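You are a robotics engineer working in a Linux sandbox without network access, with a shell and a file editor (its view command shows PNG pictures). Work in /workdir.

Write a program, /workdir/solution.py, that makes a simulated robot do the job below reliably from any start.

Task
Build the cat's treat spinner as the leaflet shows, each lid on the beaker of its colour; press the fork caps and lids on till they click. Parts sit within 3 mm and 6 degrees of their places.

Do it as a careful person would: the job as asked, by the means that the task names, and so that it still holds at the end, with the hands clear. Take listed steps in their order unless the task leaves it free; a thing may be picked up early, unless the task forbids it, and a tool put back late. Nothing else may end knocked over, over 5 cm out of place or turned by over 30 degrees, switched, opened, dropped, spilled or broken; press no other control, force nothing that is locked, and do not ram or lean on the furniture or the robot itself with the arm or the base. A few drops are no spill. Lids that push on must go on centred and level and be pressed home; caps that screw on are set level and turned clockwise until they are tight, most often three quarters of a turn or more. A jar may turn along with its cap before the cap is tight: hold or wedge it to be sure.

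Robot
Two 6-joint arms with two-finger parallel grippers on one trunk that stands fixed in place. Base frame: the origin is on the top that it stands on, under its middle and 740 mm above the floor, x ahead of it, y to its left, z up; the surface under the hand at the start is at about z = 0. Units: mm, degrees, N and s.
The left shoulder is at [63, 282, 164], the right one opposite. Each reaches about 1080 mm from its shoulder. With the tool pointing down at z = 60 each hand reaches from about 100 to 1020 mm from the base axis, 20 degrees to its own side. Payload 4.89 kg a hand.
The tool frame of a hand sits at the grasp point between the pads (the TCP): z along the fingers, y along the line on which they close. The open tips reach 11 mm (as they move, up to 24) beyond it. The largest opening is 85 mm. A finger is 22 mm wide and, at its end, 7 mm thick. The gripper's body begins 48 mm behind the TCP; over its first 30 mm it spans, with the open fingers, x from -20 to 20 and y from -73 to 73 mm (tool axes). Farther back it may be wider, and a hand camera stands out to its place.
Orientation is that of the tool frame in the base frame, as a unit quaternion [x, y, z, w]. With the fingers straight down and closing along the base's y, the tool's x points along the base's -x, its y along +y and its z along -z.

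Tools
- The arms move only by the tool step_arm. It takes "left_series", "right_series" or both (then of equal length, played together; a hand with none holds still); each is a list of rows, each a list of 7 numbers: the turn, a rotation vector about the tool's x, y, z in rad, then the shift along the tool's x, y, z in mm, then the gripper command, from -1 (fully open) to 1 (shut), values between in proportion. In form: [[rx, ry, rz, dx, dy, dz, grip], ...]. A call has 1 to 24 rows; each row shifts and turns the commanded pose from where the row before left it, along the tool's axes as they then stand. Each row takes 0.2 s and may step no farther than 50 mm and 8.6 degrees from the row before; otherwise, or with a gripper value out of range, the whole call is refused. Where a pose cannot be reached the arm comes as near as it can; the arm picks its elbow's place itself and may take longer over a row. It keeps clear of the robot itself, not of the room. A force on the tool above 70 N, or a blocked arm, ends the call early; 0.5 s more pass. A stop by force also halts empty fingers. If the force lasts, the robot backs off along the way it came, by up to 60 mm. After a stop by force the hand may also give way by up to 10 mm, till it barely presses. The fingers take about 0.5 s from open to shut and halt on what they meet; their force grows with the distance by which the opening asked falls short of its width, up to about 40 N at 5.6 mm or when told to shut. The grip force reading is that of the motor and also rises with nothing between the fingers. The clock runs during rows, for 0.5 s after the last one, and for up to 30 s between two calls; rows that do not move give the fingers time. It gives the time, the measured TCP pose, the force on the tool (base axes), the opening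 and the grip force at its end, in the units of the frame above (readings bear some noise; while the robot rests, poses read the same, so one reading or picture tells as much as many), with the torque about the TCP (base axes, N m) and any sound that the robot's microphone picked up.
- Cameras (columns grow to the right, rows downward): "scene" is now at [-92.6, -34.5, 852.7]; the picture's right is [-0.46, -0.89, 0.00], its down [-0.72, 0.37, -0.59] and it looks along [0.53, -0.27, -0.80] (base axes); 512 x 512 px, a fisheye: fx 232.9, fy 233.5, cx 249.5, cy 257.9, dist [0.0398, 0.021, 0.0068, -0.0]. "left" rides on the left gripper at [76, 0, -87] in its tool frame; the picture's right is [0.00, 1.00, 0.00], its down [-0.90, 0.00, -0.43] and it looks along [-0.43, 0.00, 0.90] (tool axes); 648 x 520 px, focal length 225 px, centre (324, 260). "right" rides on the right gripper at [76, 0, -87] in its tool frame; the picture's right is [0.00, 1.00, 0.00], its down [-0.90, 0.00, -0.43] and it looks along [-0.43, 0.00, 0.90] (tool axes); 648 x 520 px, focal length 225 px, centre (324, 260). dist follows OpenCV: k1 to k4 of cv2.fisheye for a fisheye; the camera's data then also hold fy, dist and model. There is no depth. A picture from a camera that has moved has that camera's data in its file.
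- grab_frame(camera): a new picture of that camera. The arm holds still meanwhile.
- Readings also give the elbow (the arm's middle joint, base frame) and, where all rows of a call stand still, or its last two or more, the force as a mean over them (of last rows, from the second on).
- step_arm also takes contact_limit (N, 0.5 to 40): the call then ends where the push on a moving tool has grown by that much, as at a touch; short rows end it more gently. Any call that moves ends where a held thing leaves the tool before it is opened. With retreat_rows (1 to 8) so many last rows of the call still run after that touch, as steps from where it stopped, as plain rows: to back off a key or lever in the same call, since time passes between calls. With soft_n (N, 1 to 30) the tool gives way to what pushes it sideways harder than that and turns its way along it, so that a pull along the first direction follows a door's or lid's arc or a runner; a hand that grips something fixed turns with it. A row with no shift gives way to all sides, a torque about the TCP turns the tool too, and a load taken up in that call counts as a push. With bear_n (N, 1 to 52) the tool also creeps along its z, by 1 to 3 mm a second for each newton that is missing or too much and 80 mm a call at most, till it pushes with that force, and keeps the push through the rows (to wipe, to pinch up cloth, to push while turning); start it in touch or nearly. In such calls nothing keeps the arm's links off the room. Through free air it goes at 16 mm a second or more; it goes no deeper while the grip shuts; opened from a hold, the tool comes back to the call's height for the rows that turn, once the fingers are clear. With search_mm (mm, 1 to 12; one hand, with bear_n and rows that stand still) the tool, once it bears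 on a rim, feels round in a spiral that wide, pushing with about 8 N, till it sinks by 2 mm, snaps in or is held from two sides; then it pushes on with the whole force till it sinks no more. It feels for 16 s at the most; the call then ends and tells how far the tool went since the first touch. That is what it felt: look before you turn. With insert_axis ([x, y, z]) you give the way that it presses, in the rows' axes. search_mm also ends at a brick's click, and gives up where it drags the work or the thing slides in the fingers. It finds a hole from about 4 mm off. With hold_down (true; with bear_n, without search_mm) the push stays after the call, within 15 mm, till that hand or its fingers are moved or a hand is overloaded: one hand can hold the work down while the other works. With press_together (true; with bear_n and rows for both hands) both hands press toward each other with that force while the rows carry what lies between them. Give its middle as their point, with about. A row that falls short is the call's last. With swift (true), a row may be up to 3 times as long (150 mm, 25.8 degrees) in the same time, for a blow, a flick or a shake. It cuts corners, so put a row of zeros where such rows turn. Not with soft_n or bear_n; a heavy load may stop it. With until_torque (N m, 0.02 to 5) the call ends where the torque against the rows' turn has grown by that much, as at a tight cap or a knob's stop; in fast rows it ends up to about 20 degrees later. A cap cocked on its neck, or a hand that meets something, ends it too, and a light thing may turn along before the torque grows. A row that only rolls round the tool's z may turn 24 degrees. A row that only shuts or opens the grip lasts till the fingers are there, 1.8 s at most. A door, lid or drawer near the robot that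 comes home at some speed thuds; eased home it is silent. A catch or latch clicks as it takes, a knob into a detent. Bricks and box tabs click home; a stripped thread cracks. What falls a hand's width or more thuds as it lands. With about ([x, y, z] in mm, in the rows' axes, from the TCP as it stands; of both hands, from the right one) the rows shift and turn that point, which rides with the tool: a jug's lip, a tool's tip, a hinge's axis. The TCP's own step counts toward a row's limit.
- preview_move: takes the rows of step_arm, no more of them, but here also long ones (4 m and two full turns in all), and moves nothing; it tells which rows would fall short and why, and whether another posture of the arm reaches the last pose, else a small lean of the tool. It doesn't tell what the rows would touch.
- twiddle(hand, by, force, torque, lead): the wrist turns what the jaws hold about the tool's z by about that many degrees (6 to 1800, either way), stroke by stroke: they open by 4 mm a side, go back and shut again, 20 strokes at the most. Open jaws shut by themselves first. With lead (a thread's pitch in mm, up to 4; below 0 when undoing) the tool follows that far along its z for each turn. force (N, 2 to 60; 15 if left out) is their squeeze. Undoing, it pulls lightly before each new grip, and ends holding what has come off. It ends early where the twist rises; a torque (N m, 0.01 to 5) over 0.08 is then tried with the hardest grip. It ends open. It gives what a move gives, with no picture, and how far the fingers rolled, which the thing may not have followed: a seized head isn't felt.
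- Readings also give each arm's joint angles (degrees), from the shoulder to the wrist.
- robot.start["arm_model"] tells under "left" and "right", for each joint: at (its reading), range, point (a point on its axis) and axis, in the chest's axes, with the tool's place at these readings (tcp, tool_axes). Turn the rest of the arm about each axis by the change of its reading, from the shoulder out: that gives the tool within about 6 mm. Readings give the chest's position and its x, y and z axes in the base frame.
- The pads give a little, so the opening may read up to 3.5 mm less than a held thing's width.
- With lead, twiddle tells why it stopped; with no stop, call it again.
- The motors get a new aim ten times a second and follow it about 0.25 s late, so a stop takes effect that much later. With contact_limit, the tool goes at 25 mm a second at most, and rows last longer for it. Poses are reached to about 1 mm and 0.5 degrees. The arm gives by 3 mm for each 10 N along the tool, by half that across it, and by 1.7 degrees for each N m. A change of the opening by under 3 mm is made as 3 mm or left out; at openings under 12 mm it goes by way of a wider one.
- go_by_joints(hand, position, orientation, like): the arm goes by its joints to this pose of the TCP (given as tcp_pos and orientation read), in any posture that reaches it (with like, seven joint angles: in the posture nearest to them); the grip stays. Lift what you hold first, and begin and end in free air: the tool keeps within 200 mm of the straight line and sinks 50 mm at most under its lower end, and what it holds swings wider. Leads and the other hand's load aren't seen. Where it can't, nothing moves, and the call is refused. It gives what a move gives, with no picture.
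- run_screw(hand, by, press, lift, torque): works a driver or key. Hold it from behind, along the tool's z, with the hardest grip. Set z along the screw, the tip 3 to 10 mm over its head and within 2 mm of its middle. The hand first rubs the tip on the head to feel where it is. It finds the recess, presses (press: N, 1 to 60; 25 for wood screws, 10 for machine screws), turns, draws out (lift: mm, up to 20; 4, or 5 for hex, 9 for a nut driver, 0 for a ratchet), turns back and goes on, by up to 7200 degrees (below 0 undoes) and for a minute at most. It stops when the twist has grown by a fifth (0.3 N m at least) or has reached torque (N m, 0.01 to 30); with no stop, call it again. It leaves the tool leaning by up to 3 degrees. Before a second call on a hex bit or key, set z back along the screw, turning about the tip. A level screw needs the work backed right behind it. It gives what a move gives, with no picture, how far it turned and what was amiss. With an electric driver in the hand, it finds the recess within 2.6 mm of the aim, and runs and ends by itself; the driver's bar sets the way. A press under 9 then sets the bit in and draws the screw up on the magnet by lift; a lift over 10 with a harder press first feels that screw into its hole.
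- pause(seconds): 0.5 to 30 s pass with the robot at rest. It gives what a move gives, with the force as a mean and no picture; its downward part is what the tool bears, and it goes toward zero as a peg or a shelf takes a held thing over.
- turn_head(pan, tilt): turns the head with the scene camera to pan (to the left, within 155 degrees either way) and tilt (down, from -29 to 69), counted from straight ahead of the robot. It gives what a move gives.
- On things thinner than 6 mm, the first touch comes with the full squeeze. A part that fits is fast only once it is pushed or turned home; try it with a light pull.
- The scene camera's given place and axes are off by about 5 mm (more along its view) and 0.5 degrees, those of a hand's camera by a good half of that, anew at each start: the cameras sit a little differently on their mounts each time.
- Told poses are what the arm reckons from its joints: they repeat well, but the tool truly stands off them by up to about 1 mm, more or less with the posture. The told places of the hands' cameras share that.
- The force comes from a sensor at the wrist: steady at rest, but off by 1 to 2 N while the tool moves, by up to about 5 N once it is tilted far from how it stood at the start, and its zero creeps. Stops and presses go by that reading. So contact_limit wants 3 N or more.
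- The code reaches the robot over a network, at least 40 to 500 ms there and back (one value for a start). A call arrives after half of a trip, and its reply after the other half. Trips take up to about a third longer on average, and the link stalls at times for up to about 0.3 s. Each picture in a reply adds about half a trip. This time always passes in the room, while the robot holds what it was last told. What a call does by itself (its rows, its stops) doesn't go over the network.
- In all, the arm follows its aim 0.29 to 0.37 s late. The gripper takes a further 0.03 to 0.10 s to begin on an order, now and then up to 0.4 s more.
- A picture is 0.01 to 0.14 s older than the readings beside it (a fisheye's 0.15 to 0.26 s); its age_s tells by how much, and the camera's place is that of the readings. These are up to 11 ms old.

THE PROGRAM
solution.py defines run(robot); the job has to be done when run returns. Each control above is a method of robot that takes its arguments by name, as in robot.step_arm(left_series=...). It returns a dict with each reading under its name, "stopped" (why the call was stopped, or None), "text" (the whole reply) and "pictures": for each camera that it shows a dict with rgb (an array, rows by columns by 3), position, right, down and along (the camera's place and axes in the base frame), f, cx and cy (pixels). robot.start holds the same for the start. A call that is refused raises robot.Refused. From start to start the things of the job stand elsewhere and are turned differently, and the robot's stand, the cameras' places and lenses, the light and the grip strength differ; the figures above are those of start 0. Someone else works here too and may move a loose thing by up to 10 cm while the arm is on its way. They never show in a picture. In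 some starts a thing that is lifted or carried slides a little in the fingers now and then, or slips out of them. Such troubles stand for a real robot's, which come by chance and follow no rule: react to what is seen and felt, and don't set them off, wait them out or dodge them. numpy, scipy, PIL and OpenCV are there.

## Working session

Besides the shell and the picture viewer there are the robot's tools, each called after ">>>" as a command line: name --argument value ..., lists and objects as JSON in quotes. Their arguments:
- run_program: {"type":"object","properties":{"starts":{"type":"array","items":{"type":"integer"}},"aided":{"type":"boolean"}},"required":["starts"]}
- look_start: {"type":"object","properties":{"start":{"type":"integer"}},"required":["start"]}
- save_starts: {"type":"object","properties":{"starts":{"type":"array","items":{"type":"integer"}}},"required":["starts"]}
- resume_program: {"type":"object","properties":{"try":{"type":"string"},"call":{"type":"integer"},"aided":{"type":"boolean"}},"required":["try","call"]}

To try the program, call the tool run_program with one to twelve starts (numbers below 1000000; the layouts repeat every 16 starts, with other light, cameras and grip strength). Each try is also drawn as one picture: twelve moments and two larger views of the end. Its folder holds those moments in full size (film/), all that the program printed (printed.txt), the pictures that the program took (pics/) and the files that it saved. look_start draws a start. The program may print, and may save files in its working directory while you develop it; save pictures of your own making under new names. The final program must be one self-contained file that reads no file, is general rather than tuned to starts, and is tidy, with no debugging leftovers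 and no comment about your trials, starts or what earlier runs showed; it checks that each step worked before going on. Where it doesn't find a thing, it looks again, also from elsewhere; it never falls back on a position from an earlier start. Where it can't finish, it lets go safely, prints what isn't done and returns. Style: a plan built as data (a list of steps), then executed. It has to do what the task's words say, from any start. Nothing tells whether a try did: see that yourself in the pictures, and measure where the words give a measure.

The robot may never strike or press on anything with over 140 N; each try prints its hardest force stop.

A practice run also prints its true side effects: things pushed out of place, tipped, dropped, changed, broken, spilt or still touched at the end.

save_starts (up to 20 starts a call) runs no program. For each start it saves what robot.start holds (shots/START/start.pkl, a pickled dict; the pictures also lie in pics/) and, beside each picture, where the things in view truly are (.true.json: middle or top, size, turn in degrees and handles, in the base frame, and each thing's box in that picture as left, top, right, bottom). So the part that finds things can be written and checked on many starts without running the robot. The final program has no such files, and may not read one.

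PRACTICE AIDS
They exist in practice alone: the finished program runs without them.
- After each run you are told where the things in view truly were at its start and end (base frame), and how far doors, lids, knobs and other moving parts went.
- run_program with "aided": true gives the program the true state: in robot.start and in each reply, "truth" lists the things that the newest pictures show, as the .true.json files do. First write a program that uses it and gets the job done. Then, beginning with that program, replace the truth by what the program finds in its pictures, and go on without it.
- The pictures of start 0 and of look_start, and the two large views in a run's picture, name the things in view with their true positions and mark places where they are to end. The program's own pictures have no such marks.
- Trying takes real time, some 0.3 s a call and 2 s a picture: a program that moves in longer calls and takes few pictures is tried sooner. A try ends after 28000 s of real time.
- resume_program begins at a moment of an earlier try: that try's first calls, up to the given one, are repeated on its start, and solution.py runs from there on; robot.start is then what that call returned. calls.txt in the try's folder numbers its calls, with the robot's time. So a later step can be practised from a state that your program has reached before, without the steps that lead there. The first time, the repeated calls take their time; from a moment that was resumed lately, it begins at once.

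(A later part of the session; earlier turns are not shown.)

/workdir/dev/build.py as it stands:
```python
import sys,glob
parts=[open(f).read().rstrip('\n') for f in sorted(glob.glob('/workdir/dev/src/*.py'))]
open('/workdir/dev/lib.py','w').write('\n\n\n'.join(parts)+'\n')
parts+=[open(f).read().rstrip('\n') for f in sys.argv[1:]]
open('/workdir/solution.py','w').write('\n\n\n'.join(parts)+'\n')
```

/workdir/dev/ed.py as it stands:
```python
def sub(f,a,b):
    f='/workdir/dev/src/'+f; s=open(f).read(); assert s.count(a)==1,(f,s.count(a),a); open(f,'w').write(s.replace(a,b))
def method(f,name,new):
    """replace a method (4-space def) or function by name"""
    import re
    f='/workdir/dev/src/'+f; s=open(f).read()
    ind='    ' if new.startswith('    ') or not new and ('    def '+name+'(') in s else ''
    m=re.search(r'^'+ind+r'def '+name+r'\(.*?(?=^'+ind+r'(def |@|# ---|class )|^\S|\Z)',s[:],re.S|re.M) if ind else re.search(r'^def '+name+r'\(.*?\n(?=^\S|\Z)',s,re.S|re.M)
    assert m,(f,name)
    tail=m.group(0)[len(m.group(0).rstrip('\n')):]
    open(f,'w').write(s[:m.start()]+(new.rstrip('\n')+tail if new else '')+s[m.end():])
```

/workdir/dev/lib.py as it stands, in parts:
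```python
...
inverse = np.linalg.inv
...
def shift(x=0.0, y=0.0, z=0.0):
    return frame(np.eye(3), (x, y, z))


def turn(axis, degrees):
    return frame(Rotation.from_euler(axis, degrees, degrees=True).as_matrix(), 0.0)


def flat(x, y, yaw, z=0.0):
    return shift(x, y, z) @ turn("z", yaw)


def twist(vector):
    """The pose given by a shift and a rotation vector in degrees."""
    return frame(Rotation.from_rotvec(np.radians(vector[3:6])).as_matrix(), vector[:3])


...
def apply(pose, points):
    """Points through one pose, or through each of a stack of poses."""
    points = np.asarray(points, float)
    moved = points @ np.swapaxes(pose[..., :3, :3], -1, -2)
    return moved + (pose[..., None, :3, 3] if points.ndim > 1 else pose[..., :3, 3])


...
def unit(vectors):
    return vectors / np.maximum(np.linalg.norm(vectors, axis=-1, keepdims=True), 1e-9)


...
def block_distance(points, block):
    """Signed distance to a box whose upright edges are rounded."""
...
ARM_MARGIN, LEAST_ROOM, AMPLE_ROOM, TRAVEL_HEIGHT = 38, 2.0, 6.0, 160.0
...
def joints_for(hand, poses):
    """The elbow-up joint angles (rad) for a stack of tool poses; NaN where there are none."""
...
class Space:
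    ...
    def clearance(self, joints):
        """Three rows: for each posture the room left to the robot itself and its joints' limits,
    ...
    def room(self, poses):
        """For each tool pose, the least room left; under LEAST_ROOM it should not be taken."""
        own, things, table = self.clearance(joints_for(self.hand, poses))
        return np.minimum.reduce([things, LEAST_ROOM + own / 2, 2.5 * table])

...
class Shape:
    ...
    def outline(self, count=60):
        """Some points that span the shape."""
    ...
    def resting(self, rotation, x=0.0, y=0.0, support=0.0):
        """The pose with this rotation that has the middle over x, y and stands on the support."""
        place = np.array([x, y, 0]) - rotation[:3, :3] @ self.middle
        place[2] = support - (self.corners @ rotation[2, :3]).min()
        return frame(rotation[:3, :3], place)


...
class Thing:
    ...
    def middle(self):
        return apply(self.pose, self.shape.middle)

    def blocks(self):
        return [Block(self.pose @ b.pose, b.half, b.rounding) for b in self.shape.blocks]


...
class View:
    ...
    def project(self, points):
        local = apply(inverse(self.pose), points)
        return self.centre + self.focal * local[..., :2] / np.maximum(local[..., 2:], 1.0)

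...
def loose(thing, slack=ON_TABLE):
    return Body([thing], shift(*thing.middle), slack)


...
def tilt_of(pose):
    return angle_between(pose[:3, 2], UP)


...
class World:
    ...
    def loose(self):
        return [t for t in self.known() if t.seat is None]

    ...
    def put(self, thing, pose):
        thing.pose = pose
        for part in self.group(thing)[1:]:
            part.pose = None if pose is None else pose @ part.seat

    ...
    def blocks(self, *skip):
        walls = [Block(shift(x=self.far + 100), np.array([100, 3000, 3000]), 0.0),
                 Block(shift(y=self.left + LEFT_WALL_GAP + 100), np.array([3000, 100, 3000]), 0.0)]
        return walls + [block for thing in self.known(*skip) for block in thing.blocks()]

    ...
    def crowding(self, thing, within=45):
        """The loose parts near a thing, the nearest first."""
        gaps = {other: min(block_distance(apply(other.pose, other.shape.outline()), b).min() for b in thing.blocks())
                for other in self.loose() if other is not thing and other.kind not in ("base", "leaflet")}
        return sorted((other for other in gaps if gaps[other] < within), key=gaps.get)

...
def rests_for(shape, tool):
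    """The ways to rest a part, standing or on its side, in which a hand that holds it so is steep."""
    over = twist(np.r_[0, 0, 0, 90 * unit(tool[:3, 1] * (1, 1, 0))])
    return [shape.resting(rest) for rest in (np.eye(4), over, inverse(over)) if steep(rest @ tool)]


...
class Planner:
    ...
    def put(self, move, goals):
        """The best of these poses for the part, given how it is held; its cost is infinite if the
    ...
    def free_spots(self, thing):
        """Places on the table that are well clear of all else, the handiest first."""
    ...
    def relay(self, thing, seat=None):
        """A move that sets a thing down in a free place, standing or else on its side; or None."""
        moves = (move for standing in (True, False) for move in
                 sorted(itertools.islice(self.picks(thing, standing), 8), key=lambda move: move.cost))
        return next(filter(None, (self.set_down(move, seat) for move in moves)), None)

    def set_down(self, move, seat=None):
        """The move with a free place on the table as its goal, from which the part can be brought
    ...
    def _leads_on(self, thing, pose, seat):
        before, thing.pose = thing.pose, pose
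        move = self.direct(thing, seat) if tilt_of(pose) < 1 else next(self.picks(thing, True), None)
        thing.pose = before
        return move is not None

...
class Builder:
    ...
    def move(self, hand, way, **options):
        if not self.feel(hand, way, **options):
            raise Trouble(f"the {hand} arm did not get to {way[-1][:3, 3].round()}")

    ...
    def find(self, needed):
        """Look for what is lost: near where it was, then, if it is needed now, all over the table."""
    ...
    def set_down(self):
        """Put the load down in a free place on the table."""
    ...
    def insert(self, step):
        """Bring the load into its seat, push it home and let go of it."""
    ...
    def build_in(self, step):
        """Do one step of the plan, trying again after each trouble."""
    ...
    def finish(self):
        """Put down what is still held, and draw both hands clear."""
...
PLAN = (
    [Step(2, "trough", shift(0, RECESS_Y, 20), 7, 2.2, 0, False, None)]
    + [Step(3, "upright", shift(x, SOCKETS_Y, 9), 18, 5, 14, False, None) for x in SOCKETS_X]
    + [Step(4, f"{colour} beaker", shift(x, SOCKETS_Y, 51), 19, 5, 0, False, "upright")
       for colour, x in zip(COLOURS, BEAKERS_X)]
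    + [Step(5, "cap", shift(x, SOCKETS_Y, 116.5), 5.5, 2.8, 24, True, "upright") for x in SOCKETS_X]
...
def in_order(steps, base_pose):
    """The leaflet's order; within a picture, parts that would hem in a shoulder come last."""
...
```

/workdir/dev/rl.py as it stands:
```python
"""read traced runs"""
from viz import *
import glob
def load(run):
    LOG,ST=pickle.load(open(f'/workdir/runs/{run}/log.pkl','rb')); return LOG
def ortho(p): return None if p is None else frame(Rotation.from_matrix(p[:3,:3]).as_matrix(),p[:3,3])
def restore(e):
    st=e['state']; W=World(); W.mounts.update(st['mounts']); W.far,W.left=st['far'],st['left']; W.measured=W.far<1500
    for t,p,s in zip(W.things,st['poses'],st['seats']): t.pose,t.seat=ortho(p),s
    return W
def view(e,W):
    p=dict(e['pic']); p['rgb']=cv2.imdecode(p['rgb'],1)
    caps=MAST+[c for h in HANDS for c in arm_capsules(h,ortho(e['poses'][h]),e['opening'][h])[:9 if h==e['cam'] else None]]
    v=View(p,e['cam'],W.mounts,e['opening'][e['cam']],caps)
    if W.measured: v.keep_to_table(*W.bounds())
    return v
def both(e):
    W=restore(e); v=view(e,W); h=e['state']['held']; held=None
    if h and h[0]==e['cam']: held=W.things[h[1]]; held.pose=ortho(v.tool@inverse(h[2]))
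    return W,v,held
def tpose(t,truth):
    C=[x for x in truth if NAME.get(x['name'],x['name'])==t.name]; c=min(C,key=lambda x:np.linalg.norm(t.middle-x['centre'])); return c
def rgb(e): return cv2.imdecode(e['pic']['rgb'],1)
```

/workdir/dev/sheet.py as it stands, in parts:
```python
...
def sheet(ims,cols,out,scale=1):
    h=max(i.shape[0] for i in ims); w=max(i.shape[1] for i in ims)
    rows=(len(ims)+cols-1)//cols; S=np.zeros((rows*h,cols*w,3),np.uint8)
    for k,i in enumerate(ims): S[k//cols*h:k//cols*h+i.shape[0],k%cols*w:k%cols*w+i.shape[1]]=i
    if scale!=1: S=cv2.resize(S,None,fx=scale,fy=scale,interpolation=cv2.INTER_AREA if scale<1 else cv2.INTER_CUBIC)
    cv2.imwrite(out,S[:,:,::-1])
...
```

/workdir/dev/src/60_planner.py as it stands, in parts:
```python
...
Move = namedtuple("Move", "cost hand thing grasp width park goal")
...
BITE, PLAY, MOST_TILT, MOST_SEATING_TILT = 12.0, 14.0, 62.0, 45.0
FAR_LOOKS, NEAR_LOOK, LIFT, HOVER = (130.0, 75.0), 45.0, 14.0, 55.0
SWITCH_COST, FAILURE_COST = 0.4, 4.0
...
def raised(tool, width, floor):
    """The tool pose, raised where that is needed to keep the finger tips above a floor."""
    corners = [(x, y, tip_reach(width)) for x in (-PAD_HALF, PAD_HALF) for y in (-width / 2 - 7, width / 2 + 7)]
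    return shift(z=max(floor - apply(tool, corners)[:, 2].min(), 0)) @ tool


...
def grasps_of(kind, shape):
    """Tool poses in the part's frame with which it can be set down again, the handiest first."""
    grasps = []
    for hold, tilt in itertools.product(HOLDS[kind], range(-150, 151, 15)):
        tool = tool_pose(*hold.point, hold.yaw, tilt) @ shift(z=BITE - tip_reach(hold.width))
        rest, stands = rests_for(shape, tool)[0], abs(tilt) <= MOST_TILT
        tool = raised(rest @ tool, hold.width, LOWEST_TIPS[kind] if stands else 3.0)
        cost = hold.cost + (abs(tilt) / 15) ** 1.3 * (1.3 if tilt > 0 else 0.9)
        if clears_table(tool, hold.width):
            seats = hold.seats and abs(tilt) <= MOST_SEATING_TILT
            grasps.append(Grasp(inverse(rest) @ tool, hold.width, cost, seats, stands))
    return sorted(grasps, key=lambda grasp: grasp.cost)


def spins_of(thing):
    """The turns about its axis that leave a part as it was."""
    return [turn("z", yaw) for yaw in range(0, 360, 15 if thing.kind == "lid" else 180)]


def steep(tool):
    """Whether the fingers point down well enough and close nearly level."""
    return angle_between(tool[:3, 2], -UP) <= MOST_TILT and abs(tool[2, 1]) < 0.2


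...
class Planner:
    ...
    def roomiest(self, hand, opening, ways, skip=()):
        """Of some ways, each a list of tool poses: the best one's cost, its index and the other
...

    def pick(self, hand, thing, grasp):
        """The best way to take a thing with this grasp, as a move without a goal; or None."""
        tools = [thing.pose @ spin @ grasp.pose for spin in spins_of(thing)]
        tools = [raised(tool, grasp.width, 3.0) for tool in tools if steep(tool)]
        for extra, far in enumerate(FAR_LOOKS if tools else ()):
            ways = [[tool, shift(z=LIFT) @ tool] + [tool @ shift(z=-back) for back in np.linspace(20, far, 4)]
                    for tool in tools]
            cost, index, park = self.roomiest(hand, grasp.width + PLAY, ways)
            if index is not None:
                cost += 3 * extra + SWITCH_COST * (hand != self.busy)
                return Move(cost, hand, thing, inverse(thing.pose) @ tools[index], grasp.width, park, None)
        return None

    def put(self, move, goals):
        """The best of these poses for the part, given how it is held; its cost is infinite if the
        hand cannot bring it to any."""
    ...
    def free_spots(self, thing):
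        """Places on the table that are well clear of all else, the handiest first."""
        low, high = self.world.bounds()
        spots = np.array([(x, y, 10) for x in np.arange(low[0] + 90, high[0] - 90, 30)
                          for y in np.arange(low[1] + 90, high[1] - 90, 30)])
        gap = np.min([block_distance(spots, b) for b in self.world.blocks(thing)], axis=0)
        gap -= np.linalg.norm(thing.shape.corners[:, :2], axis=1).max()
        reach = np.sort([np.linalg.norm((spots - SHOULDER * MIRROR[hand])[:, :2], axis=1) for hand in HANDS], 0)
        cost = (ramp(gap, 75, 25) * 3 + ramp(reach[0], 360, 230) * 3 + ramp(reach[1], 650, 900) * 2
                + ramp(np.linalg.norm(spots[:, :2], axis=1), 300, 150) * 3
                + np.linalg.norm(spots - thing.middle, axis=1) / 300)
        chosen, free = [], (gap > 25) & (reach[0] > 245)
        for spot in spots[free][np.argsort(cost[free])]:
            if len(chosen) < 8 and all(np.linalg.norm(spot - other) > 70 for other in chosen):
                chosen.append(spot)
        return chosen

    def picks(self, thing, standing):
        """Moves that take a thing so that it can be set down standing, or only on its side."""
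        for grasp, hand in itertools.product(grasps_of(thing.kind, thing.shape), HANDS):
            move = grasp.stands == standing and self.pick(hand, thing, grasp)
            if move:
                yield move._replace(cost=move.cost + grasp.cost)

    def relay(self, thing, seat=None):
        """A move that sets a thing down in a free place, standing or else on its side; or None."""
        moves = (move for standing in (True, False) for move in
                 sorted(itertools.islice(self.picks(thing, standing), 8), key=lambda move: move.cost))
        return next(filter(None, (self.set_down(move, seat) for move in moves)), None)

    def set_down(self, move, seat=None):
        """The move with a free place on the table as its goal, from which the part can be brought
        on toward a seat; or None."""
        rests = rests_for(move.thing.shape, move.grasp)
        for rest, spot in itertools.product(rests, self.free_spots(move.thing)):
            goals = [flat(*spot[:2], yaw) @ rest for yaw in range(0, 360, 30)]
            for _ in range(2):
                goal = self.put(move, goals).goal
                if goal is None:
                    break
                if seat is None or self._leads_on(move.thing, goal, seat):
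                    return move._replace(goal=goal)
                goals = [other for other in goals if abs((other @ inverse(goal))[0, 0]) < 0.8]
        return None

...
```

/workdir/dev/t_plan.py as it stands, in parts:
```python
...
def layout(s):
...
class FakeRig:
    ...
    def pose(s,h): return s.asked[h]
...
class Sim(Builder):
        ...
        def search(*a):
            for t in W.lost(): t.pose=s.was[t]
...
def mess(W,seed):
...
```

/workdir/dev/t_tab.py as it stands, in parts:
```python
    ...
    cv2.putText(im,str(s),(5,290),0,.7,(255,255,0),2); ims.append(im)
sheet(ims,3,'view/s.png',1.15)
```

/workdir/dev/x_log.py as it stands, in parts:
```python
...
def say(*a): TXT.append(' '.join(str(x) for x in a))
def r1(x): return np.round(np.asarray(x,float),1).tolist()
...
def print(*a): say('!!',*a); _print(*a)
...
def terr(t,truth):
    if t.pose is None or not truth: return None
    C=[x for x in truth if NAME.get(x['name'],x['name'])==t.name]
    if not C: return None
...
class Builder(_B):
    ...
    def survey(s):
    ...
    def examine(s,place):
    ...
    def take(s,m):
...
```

```bash
cd /workdir && cat > /tmp/e.py <<'E'
import sys,re; sys.path.insert(0,'/workdir/dev')
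from ed import *
method('60_planner.py','pick','''    def pick(self, hand, thing, grasp):
        """The best way to take a thing with this grasp, as a move without a goal; or None."""
        tools = [thing.pose @ spin @ grasp.pose for spin in spins_of(thing)]
        tools = np.array([raised(tool, grasp.width, 3.0) for tool in tools if steep(tool)])
        if len(tools):
            space = self.space(hand, grasp.width + PLAY, skip=[thing])
            tools = tools[space.room(shift(z=LIFT) @ tools) >= LEAST_ROOM]
        for extra, far in enumerate(FAR_LOOKS if len(tools) else ()):
            ways = [[tool @ shift(z=-back) for back in (0, 12, *np.linspace(25, far, 4))] for tool in tools]
            cost, index, park = self.roomiest(hand, grasp.width + PLAY, ways)
            if index is not None:
                cost += 3 * extra + SWITCH_COST * (hand != self.busy)
                return Move(cost, hand, thing, inverse(thing.pose) @ tools[index], grasp.width, park, None)
        return None
''')
sub('60_planner.py','len(chosen) < 8 and all','len(chosen) < 6 and all')
sub('60_planner.py','self.picks(thing, standing), 8)','self.picks(thing, standing), 8 if standing else 3)')
E
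python3 /tmp/e.py; python3 dev/build.py; cat > dev/mess.sh <<'E'
# usage: mess.sh seed
cd /workdir; (for s in 0 1 2 3 4 5 6 15; do MESS=$1 timeout 70 python3 dev/t_plan.py $s || echo $s TIMEOUT; done > /tmp/a.txt 2>&1 & for s in 7 8 9 10 11 12 13 14; do MESS=$1 timeout 70 python3 dev/t_plan.py $s || echo $s TIMEOUT; done > /tmp/b.txt 2>&1; wait); cat /tmp/a.txt /tmp/b.txt | sed -E 's/\| [a-z]{2} [lr](15|30)? / /g; s/MISSING//g; s/rows [0-9]+//; s/ +/ /g' | cut -c1-260
E
bash dev/mess.sh 1; bash dev/mess.sh 2
```

```text
0 7s | bl l
1 20s | uu r30R r | uu r60R r30R l | rb l30R l30R l30R l30R l30R l30R l30R l30R l30R l30R l30R l30R l30R l30R IMPASSE the red beaker could not be built in
2 15s | yb r30R r | bl l
3 8s | cc l45R l | bl l
4 10s | bb l30R l | cc l60 | bl r
5 8s | cc l60R l | bl r
6 15s | yb l30R l | cc l45 | bl r
15 16s | yb l15R l | cc r45R r | yl r15
7 10s | uu l60R r45 | rl r
8 7s | uu l60 | uu l30R l | bl r
9 8s | yb r45R r | cc lR r | bl r
10 7s | uu r60R l45 | cc l60 
11 12s | uu r30R r | cc lR r30R (3s) r | bl r
12 11s | cc r15R r60 | cc r45R r | cc l60R r | bl l
13 17s | tt l15R l | uu l30R l | cc r45 | cc r15R l | bl l
14 12s | uu l60 | uu l60R l30R l | cc r30R r | bl l
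0 12s | uu l60R l45R r | rb r30R r | cc [no grasp fits the cap] [no grasp fits the cap] [no grasp fits the cap] [no grasp fits the cap] [no grasp fits the cap] [no grasp fits the cap] [no grasp fits the cap] [no grasp fits the cap] [no grasp fits the cap] [no 
1 14s | uu r15R r30R r | uu r60R r30R r | bb r60R r45 | cc r60R r | bl r
2 22s | yb r45R r | cc l30R l | cc l30R l | bl l
3 10s | uu r60R r45 | bl l
4 13s | yb r60R r | bb l30R l | cc l30R l | bl r
5 5s | bl r
6 7s | bl r
15 13s | yb l15R l | yl r30
7 14s (5s) | bb r30R r | cc l30R l | cc l60R r | rl r
8 6s | uu l60R r45 | bl r
9 7s | uu r60R l45 | cc l60 | bl r
10 6s | bb r30R r 
11 12s | rb l60R l60R l | bl r
12 8s | bl l
13 14s | tt l45 | uu l60R r45 | bb r60R r | cc r15R l | bl r
14 12s | rb r60R r | yb r60R r30R r | cc l60 | bl l
```

```bash
cd /workdir; cat > /tmp/t5.py <<'E'
import sys,signal; sys.path.insert(0,'/workdir/dev')
from t_plan import *
s,m=int(sys.argv[1]),int(sys.argv[2])
W=layout(s); mess(W,100*m+s); B=Sim(W); P=B.planner; lib.print=lambda *a:B.out.append('['+a[0].split(': ')[-1][:60]+']')
lib.MOST_MOVES=4
try:
  for st in in_order(PLAN,W.base.pose): B.out.append('| '+st.part); B.build_in(st)
except Impasse:
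    print(B.out[-6:]); W.search()
    for t in W.loose():
        if t.name==st.part:
            print(t.middle.round(),t.pose[2,:3].round(2),[(m.hand,m.grasp[:3,3].round(),round(m.cost,1)) for m in P.picks(t,True)][:4],len(list(P.picks(t,False))),[(o.name,o.middle.round()) for o in W.crowding(t)], block_distance(apply(t.pose,t.shape.outline()),W.base.blocks()[0]).min())
            r=P.relay(t,st.seat); print(r and (r.hand,r.grasp,r.goal))
E
python3 /tmp/t5.py 1 1 > /tmp/a.txt & python3 /tmp/t5.py 0 2; wait; cat /tmp/a.txt
```

```text
['r', '| cap', '[no grasp fits the cap]', '[no grasp fits the cap]', '[no grasp fits the cap]', '[no grasp fits the cap]']
[653. 158.  18.] [0. 1. 0.] [] 0 [] 274.8413765989954
None
['l', '| red beaker', 'l30R', 'l30R', 'l30R', 'l30R']
[ 554. -364.   26.] [0. 1. 0.] [('left', array([ 0.,  6., 25.]), np.float64(9.2)), ('right', array([ 0.,  6., 25.]), np.float64(9.7)), ('left', array([ 0.,  8., 32.]), np.float64(10.5)), ('right', array([ 0.,  8., 32.]), np.float64(11.0))] 26 [] 189.00104703358488
('left', array([[-0.  , -1.  , -0.  , -0.  ],
       [-0.5 ,  0.  , -0.87,  7.57],
       [ 0.87, -0.  , -0.5 , 22.9 ],
       [ 0.  ,  0.  ,  0.  ,  1.  ]]), array([[  -0.87,    0.  ,   -0.5 ,  574.  ],
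       [  -0.5 ,   -0.  ,    0.87, -398.64],
       [   0.  ,    1.  ,    0.  ,   25.6 ],
       [   0.  ,    0.  ,    0.  ,    1.  ]]))
```

```bash
cd /workdir; cat >> /tmp/t5.py <<'E'
            for mv in list(P.picks(t,True))[:2]:
              for spot in P.free_spots(t)[:2]:
                S=P.space(mv.hand,mv.width+PLAY,skip=[t]); goals=[flat(*spot[:2],y)@rests_for(t.shape,mv.grasp)[0] for y in range(0,360,30)]
                print(spot,S.clearance(joints_for(mv.hand,[g@mv.grasp for g in goals])).round(),P.put(mv,goals).cost, [P._leads_on(t,g,st.seat) for g in goals[:3]])
E
python3 /tmp/t5.py 1 1 | tail -12
```

```text
[ 554. -364.   10.] [[100.   8.  36.  18. -99. -99. -99. -99. -99. -99. -99.  89.]
 [-18.   4. -12.  42. -99. -99. -99. -99. -99. -99. -99. -62.]
 [  6.   6.   6.   6. -99. -99. -99. -99. -99. -99. -99.   6.]] 0.45547660893950764 [True, True, True]
[ 614. -424.   10.] [[ 64.   9.  22. -99. -99. -99. -99. -99. -99. -99. -99. -99.]
 [-65. -24.  19. -99. -99. -99. -99. -99. -99. -99. -99. -99.]
 [  6.   6.   6. -99. -99. -99. -99. -99. -99. -99. -99. -99.]] 0.5698611780385828 [True, True, True]
[ 554. -364.   10.] [[ 25.  46.  58.  12.  45.  82. 111. 119. 105.  89.  65.  26.]
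 [ -4.  24.  12.   7.  26.  67.  86.  84.  14. -11. -13. -63.]
 [  6.   6.   6.   6.   6.   6.   6.   6.   6.   6.   6.   6.]] 0.09907921793784868 [True, True, True]
[ 614. -424.   10.] [[ 34.  49.  33.  30.  82.  88. 115. 118. 103.  85.  56.  21.]
 [-33.  47.  20.   4.  54. 118.  86.  24. -46. -71. -46. -23.]
 [  6.   6.   6.   6.   6.   6.   6.   6.   6.   6.   6.   6.]] 0.17169028461239266 [True, True, True]
```

```bash
cd /workdir && cat > /tmp/e.py <<'E'
import sys,re; sys.path.insert(0,'/workdir/dev')
from ed import *
method('60_planner.py','rests_for','''def rest_for(shape, tool):
    """How a part so held can be set down with a steep hand: standing, or else on its side."""
    over = twist(np.r_[0, 0, 0, 90 * unit(tool[:3, 1] * (1, 1, 0))])
    return shape.resting(next((rest for rest in (np.eye(4), over) if steep(rest @ tool)), inverse(over)))
''')
sub('60_planner.py','rests_for(shape, tool)[0]','rest_for(shape, tool)')
sub('60_planner.py','''        rests = rests_for(move.thing.shape, move.grasp)
        for rest, spot in itertools.product(rests, self.free_spots(move.thing)):
''','''        rest = rest_for(move.thing.shape, move.grasp)
        for spot in self.free_spots(move.thing):
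''')
E
python3 /tmp/e.py; python3 dev/build.py; MESS=1 python3 dev/t_plan.py 1; bash dev/mess.sh 3
```

```text
1 12s rows 2027 | tt r | uu r | uu r | uu r30R r | uu r60R r30R l | rb r30R r | yb r | bb r | cc r | cc r | cc r | cc r15R l60R l | rl l | yl l | bl l
0 10s | bl l
1 9s | tt r22R r | uu r45 | rb r30R r | bl l
2 14s | yb r30R r | cc l45 | bl r
3 10s | yb r60R r (3s) | bl l15
4 21s | uu l60R r45 | uu l60R r45 | bb lR [no grasp fits the blue beaker] [no grasp fits the blue beaker] [no grasp fits the blue beaker] [no grasp fits the blue beaker] [no grasp fits the blue beaker] [no grasp fits the blue beaker] [no grasp fits the blue be
5 9s | bb r15R l45R l | bl r
6 14s | bb r60R r30R r | cc l45 | bl r
15 22s | uu r30R r | yb l15R l | rl r60R (8s) r | yl r15
7 15s | uu l45 (4s) | cc r45R r | rl r
8 7s | cc l60 | bl r
9 8s | cc l60R r | bl r
10 5s 
11 9s | bl r
12 8s | uu l60 | bl l
13 9s | tt l15R l | bb r30R r | bl r
14 8s | uu l60 | bl l
```

```bash
cd /workdir && cat > dev/x_flip.py <<'E'
def _run(robot):
    B=Builder(robot); B.survey(); W=B.world
    def flip(t): t.pose=t.pose@shift(*t.shape.middle)@turn('x',180)@shift(*-t.shape.middle)
    for name in FLIPS:
        t=min([x for x in W.loose() if x.name==name],key=lambda x:np.linalg.norm(x.middle[:2]-(450,0)))
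        for rnd in range(2):
            say('STEP flip',name,rnd,'call',robot.n,'pic',len(LOG)); flip(t)
            for k in range(5):
                try:
                    if t.pose is None:
                        B.find(name); say('  refound',t.pose is not None and r1(t.pose[2,:3]))
                        if t.pose is None: break
                    if not B.held:
                        if tilt_of(t.pose)<1: break
                        m=B.planner.relay(t)
                        if m is None: say('no relay'); break
                        B.take(m)
                    B.set_down()
                except Trouble as e: print(e)
            if t.pose is None: break
            if rnd==0:
                B.examine(t.middle); say('  pics to',len(LOG),r1(t.middle),terr(t,B.truth))
    B.finish()
FLIPS=['red lid','cap','yellow lid','red beaker']
E
python3 dev/build.py dev/x_log.py dev/x_flip.py
```

```text
(no output)
```

>>> run_program --starts '[2,8]' --aided true

```text
start 2: the program ran to its end; ended at 661 s after 402 calls; force stops 0; side effects: none; picture: runs/021_start2/film.png
truly, at the start (base frame, mm): spinner base middle [334.0, -48.0, 14.0], turned -94.0 degrees; treat trough middle [396.0, 245.0, 11.0], turned -96.0 degrees; upright middle [508.0, 350.0, 57.0], turned 119.0 degrees; upright middle [144.0, 215.0, 57.0], turned 26.0 degrees; upright middle [489.0, 67.0, 57.0], turned 11.0 degrees; upright middle [496.0, 136.0, 57.0], turned 145.0 degrees; red beaker middle [436.0, -426.0, 40.0], turned -179.0 degrees; yellow beaker middle [192.0, -427.0, 40.0], turned -99.0 degrees; blue beaker middle [478.0, -547.0, 40.0], turned -156.0 degrees; fork cap middle [226.0, 278.0, 9.0], turned 31.0 degrees; fork cap middle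 [141.0, -64.0, 9.0], turned -172.0 degrees; fork cap middle [515.0, 467.0, 9.0], turned -131.0 degrees; red lid middle [87.0, -201.0, 8.0], turned 53.0 degrees; yellow lid middle [320.0, -377.0, 8.0], turned 130.0 degrees; blue lid middle [387.0, -273.0, 8.0], turned 25.0 degrees; leaflet middle [647.0, -32.0, 133.0], turned -88.0 degrees
truly, at the end (base frame, mm): spinner base middle [334.0, -48.0, 14.0], turned -94.0 degrees; treat trough middle [396.0, 245.0, 11.0], turned -96.0 degrees; upright middle [508.0, 350.0, 57.0], turned 119.0 degrees; upright middle [144.0, 215.0, 57.0], turned 26.0 degrees; upright middle [489.0, 67.0, 57.0], turned 11.0 degrees; upright middle [496.0, 136.0, 57.0], turned 145.0 degrees; red beaker middle [436.0, -426.0, 40.0], turned -179.0 degrees; yellow beaker middle [192.0, -427.0, 40.0], turned -99.0 degrees; blue beaker middle [478.0, -547.0, 40.0], turned -156.0 degrees; fork cap middle [226.0, 278.0, 9.0], turned 31.0 degrees; fork cap middle [141.0, -64.0, 9.0], turned -172.0 degrees; fork cap middle [515.0, 467.0, 9.0], turned -131.0 degrees; fork cap middle [229.0, 438.0, 9.0], turned -134.0 degrees; red lid middle [115.0, 53.0, 8.0], turned -169.0 degrees; yellow lid middle [562.0, -365.0, 8.0], turned -157.0 degrees; blue lid middle [387.0, -273.0, 8.0], turned 25.0 degrees
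the place for the red lid is out of reach
things are not as they were round the red lid
things are not as they were round the red lid
the place for the red lid is out of reach
the place for the red lid is out of reach
the place for the red lid is out of reach
the place for the red lid is out of reach
the place for the red lid is out of reach
the place for the red lid is out of reach
the place for the red lid is out of reach
the place for the red lid is out of reach
the place for the red lid is out of reach
the place for the red lid is out of reach
the place for the red lid is out of reach
there is no room to take the yellow lid so
things are not as they were round the red beaker
the left arm did not get to [ 433. -306.  121.]
things are not as they were round the red beaker

start 8: the program ran to its end; ended at 855 s after 458 calls; force stops 0; side effects: none; picture: runs/021_start8/film.png
truly, at the start (base frame, mm): spinner base middle [298.0, -182.0, 14.0], turned -27.0 degrees; treat trough middle [416.0, 170.0, 11.0], turned -74.0 degrees; upright middle [278.0, 202.0, 57.0], turned -87.0 degrees; upright middle [541.0, 17.0, 57.0], turned -8.0 degrees; upright middle [316.0, 263.0, 57.0], turned 172.0 degrees; upright middle [450.0, 347.0, 57.0], turned 89.0 degrees; red beaker middle [446.0, -407.0, 40.0], turned -56.0 degrees; yellow beaker middle [348.0, -393.0, 40.0], turned 106.0 degrees; blue beaker middle [495.0, -556.0, 40.0], turned -124.0 degrees; fork cap middle [270.0, 9.0, 9.0], turned -50.0 degrees; fork cap middle [523.0, 214.0, 9.0], turned 156.0 degrees; fork cap middle [272.0, 97.0, 9.0], turned 75.0 degrees; fork cap middle [387.0, 354.0, 9.0], turned -76.0 degrees; blue lid middle [336.0, -563.0, 8.0], turned 42.0 degrees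; leaflet middle [647.0, -235.0, 133.0], turned -94.0 degrees
truly, at the end (base frame, mm): spinner base middle [298.0, -182.0, 14.0], turned -27.0 degrees; treat trough middle [416.0, 170.0, 11.0], turned -74.0 degrees; upright middle [278.0, 202.0, 57.0], turned -87.0 degrees; upright middle [541.0, 17.0, 57.0], turned -8.0 degrees; upright middle [316.0, 263.0, 57.0], turned 172.0 degrees; upright middle [450.0, 347.0, 57.0], turned 89.0 degrees; red beaker middle [446.0, -407.0, 40.0], turned -56.0 degrees; yellow beaker middle [348.0, -393.0, 40.0], turned 106.0 degrees; blue beaker middle [495.0, -556.0, 40.0], turned -124.0 degrees; fork cap middle [355.0, -10.0, 9.0], turned 120.0 degrees; fork cap middle [523.0, 214.0, 9.0], turned 156.0 degrees; fork cap middle [272.0, 97.0, 9.0], turned 75.0 degrees; fork cap middle [387.0, 354.0, 9.0], turned -76.0 degrees; red lid middle [175.0, -759.0, 8.0], turned -37.0 degrees; yellow lid middle [474.0, -70.0, 8.0], turned 153.0 degrees; blue lid middle [336.0, -563.0, 8.0], turned 42.0 degrees
there is no room to take the yellow lid so
there is no room to take the yellow lid so
things are not as they were round the red beaker
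things are not as they were round the red beaker
```

```bash
cd /workdir && grep -v "^    \." runs/021_start8/trace.txt | cut -c1-170 | uniq | head -90
```

```text
survey 14 t=117 786.0 550.0 {'left': [-0.3, 0.3, 2.9, 0.1, -0.1, -0.1], 'right': [0.4, -0.5, 3.5, 0.2, 0.2, -0.1]} lost []
   [('base', ([1.6, 0.3, -0.5], 0.2, 0.0, 0)), ('leaflet', ([1.7, -0.1, 0.2], -0.1, 0.0, 0)), ('red lid', ([2.3, 0.4, -0.0], 0, 0.0, 0)), ('yellow lid', ([2.3, -0.6, -0.0
STEP flip red lid 0 call 34 pic 14
 take red lid [147.3, -603.6, 8.0] right cost 16.1 tilt 44/135 park (0, 360, 400) relay [176.0, -768.0, 28.3]
   ref  16 [-1.0, -1.2, -0.0, -0.0, 0.0, 0.0] ev 0.91/28 ([-1.4, -2.9, 0.0], 0, 179.9, 0)
   took: moved [-3.4, -3.0] w 57.0
   load 17 [-0.1, -0.2, 0.0, -0.1, 0.0, 0.0] ev 0.89/28 ([0.4, -1.6, -2.2], 0, 89.7, 91)
   lower 4 -> [0.3, 0.7, -2.3] clicks 0
   released ([3.3, -1.3, -3.0], 0, 90.0, 90)
 take red lid [174.5, -760.0, 28.3] right cost 7.3 tilt 14/74 park (0, 360, 400) relay [176.0, -768.0, 28.3]
   ref  21 [-0.3, -0.4, -0.7, 0.0, 0.0, 0.0] ev 0.40/27 ([0.4, -3.4, -0.6], 0, 89.8, 90)
   took: moved [-0.0, -1.3] w 57.0
   load 22 [0.0, -0.0, 0.0, 0.0, -0.0, 0.0] ev 0.51/27 ([0.1, -2.5, 0.3], 0, 90.0, 90)
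   lower 4 -> [0.2, -0.2, 0.1] clicks 0
   released ([3.2, -3.2, -0.6], 0, 90.0, 90)
 take red lid [173.7, -759.8, 28.3] right cost 7.3 tilt 14/74 park (0, 360, 400) relay [176.0, -768.0, 28.3]
   ref  26 [-0.1, 0.1, 0.0, 0.0, 0.0, -0.0] ev 0.42/26 ([0.5, -3.1, 0.3], 0, 90.1, 90)
   took: moved [-0.3, -0.4] w 56.2
   load 27 [-1.4, -2.4, -0.1, 9.7, -5.6, 0.0] ev 0.78/24 ([0.0, -3.1, -4.5], 0, 101.2, 90)
   lower 4 -> [-0.7, -0.1, -4.1] clicks 0
   released ([-3.7, -8.1, -4.8], 0, 89.9, 90)
 take red lid [180.3, -754.4, 28.3] right cost 7.3 tilt 15/74 park (0, 360, 400) relay [176.0, -768.0, 28.3]
   ref  31 [0.2, 0.7, 0.1, 0.0, 0.0, 0.0] ev 0.34/26 ([1.0, -2.6, -0.6], 0, 89.9, 90)
   took: moved [0.6, -0.2] w 57.0
   load 32 [0.0, -0.0, -0.0, 0.0, -0.0, -0.0] ev 0.46/26 ([0.8, -3.2, 0.4], 0, 89.9, 90)
   lower 4 -> [0.1, -0.8, 0.0] clicks 0
   released ([4.0, -3.8, -0.6], 0, 89.9, 90)
 take red lid [173.4, -760.4, 28.3] right cost 7.3 tilt 14/74 park (0, 360, 400) relay [176.0, -768.0, 28.3]
   ref  36 [-0.1, 0.0, 0.3, 0.0, 0.0, -0.0] ev 0.41/26 ([0.1, -2.7, 0.3], 0, 90.2, 90)
   took: moved [-0.2, 0.3] w 56.2
   load 37 [-0.0, 0.0, -0.0, -0.0, 0.0, 0.0] ev 0.47/26 ([0.9, -2.7, -0.1], 0, 90.2, 90)
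   lower 4 -> [-0.1, -0.1, -0.3] clicks 0
   released ([4.8, -3.1, -1.0], 0, 90.2, 90)
 examine [171.7, -760.4, 28.3] pic 39 call 144
  pics to 43 [171.7, -760.4, 28.3] ([0.7, -3.4, -0.7], 0, 90.0, 90)
STEP flip red lid 1 call 153 pic 43
 take red lid [171.7, -760.4, 28.3] right cost 3.2 tilt 60/30 park (0, 360, 400) relay [176.0, -760.0, 0.0]
   ref  45 [-0.1, -0.4, -0.3, -0.0, 0.0, -0.0] ev 0.83/27 ([0.4, -1.9, 0.4], 0, 89.8, 90)
   took: moved [0.5, 1.1] w 56.2
   load 46 [-0.0, -0.0, 0.3, -0.1, -0.0, -0.0] ev 0.74/26 ([1.4, -1.7, 1.7], 0, 0.1, 1)
   lower 4 -> [-0.3, 0.0, 2.0] clicks 0
   released ([0.7, -1.0, 2.0], 0, 0.1, 0)
STEP flip cap 0 call 175 pic 48
 take cap [271.3, 9.2, 8.5] right cost 16.5 tilt 45/135 park (25, 360, 400) relay [363.4, -5.8, 11.8]
   ref  50 [-1.5, -0.0, -0.5, -0.0, -0.0, -0.0] ev 0.46/24 ([2.5, -2.0, -0.5], -1.3, 180.0, 0)
   took: moved [0.8, -2.3] w 37.4
   load 51 [0.5, 0.0, 1.0, -0.0, 6.1, -0.0] ev 0.92/24 ([-0.1, -1.3, -1.1], 64.4, 83.8, 90)
   lower 4 -> [-0.4, -0.1, 0.5] clicks 0
   released ([-1.4, -2.1, 0.2], 9.8, 89.9, 90)
 take cap [356.2, -8.9, 11.8] right cost 5.5 tilt 29/59 park (25, 360, 400) relay [356.0, -10.0, 0.0]
   ref  55 [0.1, 0.0, -0.3, 0.0, -0.0, 0.0] ev 0.52/24 ([3.2, 0.8, -0.2], -40.6, 89.9, 90)
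   took: moved [3.8, 2.5] w 37.4
   load 56 [0.0, -0.0, 0.1, -0.0, -0.0, -0.0] ev 0.46/24 ([-1.0, -0.6, -2.4], -0.0, 0.2, 179)
   lower 4 -> [0.7, 0.1, -2.6] clicks 0
   released ([-0.3, -0.8, -3.1], 0.1, 0.3, 180)
 examine [359.5, -7.3, 8.5] pic 58 call 225
  pics to 62 [359.5, -7.3, 8.5] ([2.5, 1.7, -0.5], 0.6, 0.0, 180)
STEP flip cap 1 call 235 pic 62
 take cap [359.5, -7.3, 8.5] right cost 18.5 tilt 45/135 park (25, 360, 400) relay [363.4, -5.8, 18.4]
   ref  64 [0.1, -2.3, 0.0, 0.0, -0.0, -0.0] ev 0.69/9 ([-1.3, 4.1, -0.5], 1.1, 179.8, 180)
   took: moved [-3.8, 3.3] w 24.4
   load 65 [-0.0, -0.3, -0.0, 0.0, -0.0, 0.0] ev 0.85/16 ([0.3, -1.0, -5.4], -0.2, 89.9, 89)
   lower 4 -> [-0.2, 1.0, -5.1] clicks 0
   released ([0.8, -1.0, -5.7], -0.2, 89.9, 90)
 take cap [356.9, -7.4, 18.4] right cost 6.5 tilt 29/59 park (25, 360, 400) relay [356.0, -10.0, 0.0]
   ref  69 [-0.0, -0.3, -0.8, 0.0, 0.0, 0.0] ev 0.45/17 ([5.1, 1.6, -0.6], -0.3, 89.9, 90)
   took: moved [3.4, 1.8] w 24.4
   load 70 [-0.0, -3.8, -3.0, -11.9, 0.0, -0.0] ev 0.81/24 ([-1.7, -2.2, -7.8], 0.2, 11.9, 0)
   lower 4 -> [0.2, 0.2, -4.2] clicks 0
   released ([1.3, 0.2, -4.7], 0.1, 0.2, 0)
STEP flip yellow lid 0 call 282 pic 72
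 take yellow lid [174.3, -504.6, 8.0] right cost 16.2 tilt 44/135 park (25, 360, 400) relay [480.0, -76.9, 28.3]
   ref  74 [-0.7, 0.5, 0.2, 0.0, 0.0, 0.0] ev 0.71/18 ([-1.7, -1.6, 0.0], 0, 179.8, 0)
   took: moved [-3.9, -1.9] w 57.0
   load 75 [0.3, -0.2, 0.0, 0.0, 0.1, 0.0] ev 0.77/27 ([0.9, -0.5, -1.8], 0, 90.0, 90)
   lower 4 -> [-0.1, 0.3, -0.9] clicks 0
   released ([-1.1, -1.7, -1.5], 0, 90.0, 90)
 take yellow lid [479.4, -67.8, 28.3] left cost 5.5 tilt 44/45 park (0, 360, 400) relay [476.0, -70.0, 0.0]
!! there is no room to take the yellow lid so
 take yellow lid [478.8, -69.6, 28.3] left cost 7.5 tilt 14/75 park (0, 360, 400) relay [482.9, -74.0, 28.3]
   ref  80 [-0.4, 0.2, -2.9, -0.0, 0.0, -0.0] ev 0.38/28 ([2.2, -3.0, 0.3], 0, 90.0, 90)
   took: moved [0.4, -1.5] w 57.0
   load 81 [-3.5, 2.0, 0.0, -0.0, -0.0, -0.0] ev 0.52/27 ([4.3, -2.1, -4.0], 0, 90.1, 90)
   lower 4 -> [-0.2, 0.2, -3.5] clicks 0
   released ([3.8, -3.8, -4.2], 0, 90.1, 90)
 take yellow lid [474.1, -66.8, 28.3] right cost 4.0 tilt 60/29 park (25, 360, 400) relay [476.0, -70.0, 0.0]
    preview right hand would fall short: row 4, 5, 6, 7 (row 4: the arm would meet the robot's body; short by 5.0 mm and 0.0 degrees; another posture of the arm reaches t
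!! there is no room to take the yellow lid so
 take yellow lid [474.9, -67.9, 28.3] right cost 5.8 tilt 45/45 park (25, 360, 400) relay [476.0, -70.0, 0.0]
   ref  86 [0.3, -0.2, 0.4, 0.0, -0.0, 0.0] ev 0.64/27 ([0.5, -0.9, 0.3], 0, 89.9, 90)
```

```bash
cd /workdir && grep -v "^    \." runs/021_start2/trace.txt | cut -c1-330 | awk '!s[$0]++' | head -48
```

```text
survey 14 t=88 782.0 646.0 {'left': [-0.8, -1.4, 1.6, 0.3, 0.0, -0.2], 'right': [-0.8, 1.2, -0.0, -0.1, -0.1, 0.3]} lost []
   []
STEP flip red lid 0 call 34 pic 14
 take red lid [86.7, -200.9, 8.0] right cost 16.1 tilt 45/135 park (0, 360, 400) relay [28.9, -68.0, 28.3]
   ref  16 [0.3, 0.7, 0.4, -0.0, 0.0, -0.0] ev 0.90/28 ([2.1, -0.5, 0.0], 0, 179.7, 0)
   took: moved [2.2, -1.5] w 56.9
    preview right hand would fall short: row 2, 3 (row 2: the arm would meet the robot's body; short by 10.0 mm and 0.0 degrees; no clear posture reaches the last pose from here; it does with the tool turned by [2.0, -26.0, -15.0] degrees about the base axes)
!! the place for the red lid is out of reach
   load 17 [1.0, 1.7, 0.0, -0.0, 0.0, 0.0] ev 0.87/13 ([-0.9, -0.3, -3.5], 0, 90.2, 90)
   lower 4 -> [-1.1, 0.6, -3.6] clicks 0
   released ([-3.1, 0.7, -4.3], 0, 90.1, 90)
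 take red lid [24.2, 55.6, 28.3] right cost 18.7 tilt 15/105 park (30, 230, 580) relay [26.0, 62.9, 28.3]
!! things are not as they were round the red lid
 examine [24.2, 55.6, 28.3] pic 20 call 65
  refound [-0.3, 1.0, 0.0]
 take red lid [24.4, 54.8, 28.3] right cost 9.4 tilt 30/59 park (30, 230, 580) relay [112.0, 56.0, 0.0]
 examine [24.4, 54.8, 28.3] pic 41 call 114
  refound [0.1, 1.0, -0.0]
 take red lid [23.8, 55.4, 28.4] right cost 11.5 tilt 45/45 park (30, 230, 580) relay [22.0, 56.0, 0.0]
   ref  63 [-0.0, 0.0, -1.6, 0.0, 0.0, 0.0] ev 0.79/12 ([-0.6, -0.8, 0.4], 0, 90.0, 90)
   took: moved [-0.0, -1.2] w 56.9
    preview right hand would fall short: row 2, 3 (row 2: the arm would meet the robot's body; short by 17.0 mm and 0.0 degrees; another posture of the arm reaches the last pose)
 examine [21.9, 56.4, 62.8] pic 64 call 176
   load 64 [-0.0, 0.4, 0.9, 0.0, 0.0, -0.0] ev 0.74/13 ([-1.5, -0.2, 0.5], 0, 25.1, 25)
   load 65 [0.0, -0.2, -0.4, 0.2, 0.0, 0.0] ev 0.86/19 ([-0.5, 0.1, -0.5], 0, 25.5, 25)
   load 66 [-0.0, -2.6, -0.9, 0.0, 0.0, 0.0] ev 0.78/24 ([-1.0, 0.2, -3.1], 0, 70.2, 70)
   load 67 [-0.0, 0.1, 0.1, 0.0, -0.0, 0.0] ev 0.75/10 ([-0.6, -1.0, -2.4], 0, 45.6, 45)
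  pics to 68 [22.4, 125.0, 201.6] ([-0.6, -1.0, -2.4], 0, 45.6, 45)
STEP flip red lid 1 call 185 pic 68
    preview right hand would fall short: row 2, 3 (row 2: the arm would meet the robot's body; short by 15.0 mm and 0.0 degrees; another posture of the arm reaches the last pose)
STEP flip cap 0 call 205 pic 68
 examine [141.3, -63.9, 8.5] pic 68 call 225
   load 68 [-0.0, 0.0, 0.0, 0.1, 0.0, -0.0] ev 0.91/23 ([-2.4, -0.8, -1.9], 0, 25.2, 25)
   load 69 [-0.0, -0.0, -0.0, 0.0, -0.0, 0.0] ev 0.80/13 ([-2.8, 1.1, -1.8], 0, 25.5, 25)
   load 70 [-0.0, 0.0, 0.1, -0.0, 0.0, 0.0] ev 0.84/28 ([0.4, 1.8, -1.2], 0, 25.3, 25)
   load 71 [-0.0, 0.0, 0.0, 0.0, 0.0, 0.0] ev 0.84/28 ([0.4, -1.3, -1.1], 0, 25.5, 25)
  pics to 72 [141.3, -63.9, 8.5] ([0.3, 0.1, -0.5], 0.3, 180.0, 0)
STEP flip cap 1 call 234 pic 72
   load 72 [0.0, -0.0, -0.0, -0.0, 0.0, -0.0] ev 0.91/22 ([-2.6, 2.2, -0.1], 0, 0.3, 1)
   lower 4 -> [0.6, 0.2, -0.2] clicks 0
   released ([-2.3, 3.3, -0.2], 0, 0.3, 0)
STEP flip yellow lid 0 call 244 pic 74
 take yellow lid [319.3, -376.8, 8.0] right cost 16.0 tilt 44/135 park (30, 230, 580) relay [566.0, -370.9, 28.3]
   ref  76 [-0.3, -0.0, 0.9, 0.0, 0.0, -0.0] ev 0.84/27 ([-0.8, -1.5, 0.0], 0, 179.9, 0)
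   took: moved [-0.4, -0.7] w 56.9
   load 77 [0.3, 0.5, 0.0, 0.1, -0.0, -0.0] ev 0.87/28 ([-1.7, 0.4, -1.6], 0, 90.0, 90)
   lower 4 -> [-0.0, -0.8, -1.0] clicks 0
   released ([2.0, 3.2, -1.7], 0, 90.0, 90)
```

```bash
cd /workdir && grep -v "^    \." runs/021_start8/trace.txt | cut -c1-150 | tail -n +91 | grep -E "STEP|take|pics to|!!|released|refound" | head -30; cat > /tmp/t3.py <<'E'
import sys; sys.path.insert(0,'/workdir/dev')
from rl import *
L=load('021_start8'); ims=[]
def crop(i,p,mm):
    e=L[i]; W=restore(e); v=view(e,W); u=v.project(np.array([p]))[0]; r=int(mm*v.focal/np.linalg.norm(v.pose[:3,3]-p))
    im=cv2.getRectSubPix(v.rgb,(2*r,2*r),tuple(map(float,u))); im=cv2.resize(np.clip((im/255.)**.6*255,0,255).astype(np.uint8),(260,260),interpolation=cv2.INTER_CUBIC)
    cv2.putText(im,str(i),(3,15),0,.5,(255,255,255)); ims.append(im)
for i in (48,49,53,54): crop(i,[270,9,8] if i<50 else [355,-9,11],32)
for i in (57,58,59,60,62,63): crop(i,[357,-9,8],32)
for i in (67,68): crop(i,[353,-9,18],32)
for i in (19,20,39,40,41,42): crop(i,[172,-758,28],45)
sheet(ims,6,'view/s.png')
E
python3 /tmp/t3.py
```

```text
   released ([1.2, -0.3, 2.0], 0, 0.5, 180)
  pics to 93 [476.9, -69.5, 8.0] ([2.9, 0.5, 0.0], 0, 0.0, 180)
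STEP flip yellow lid 1 call 372 pic 93
 take yellow lid [476.9, -69.5, 8.0] right cost 15.8 tilt 45/135 park (25, 360, 400) relay [480.0, -76.9, 28.3]
   released ([2.6, 1.4, -4.6], 0, 89.8, 90)
 take yellow lid [475.1, -72.3, 28.3] right cost 4.5 tilt 44/44 park (0, 360, 400) relay [476.0, -70.0, 0.0]
   released ([1.6, 0.5, 1.7], 0, 0.1, 0)
STEP flip red beaker 0 call 420 pic 103
 take red beaker [448.0, -407.6, 40.0] right cost 15.9 tilt 60/119 park (0, 360, 400) relay [666.4, -618.6, 31.8]
!! things are not as they were round the red beaker
  refound [-0.0, -0.0, 1.0]
  pics to 112 [447.7, -408.0, 40.0] ([1.7, -1.0, -0.0], 0.1, 0.0, 0)
STEP flip red beaker 1 call 444 pic 112
 take red beaker [447.7, -408.0, 40.0] right cost 16.0 tilt 60/119 park (0, 360, 400) relay [656.0, -620.0, 25.6]
!! things are not as they were round the red beaker
  refound [-0.0, -0.0, 1.0]
```

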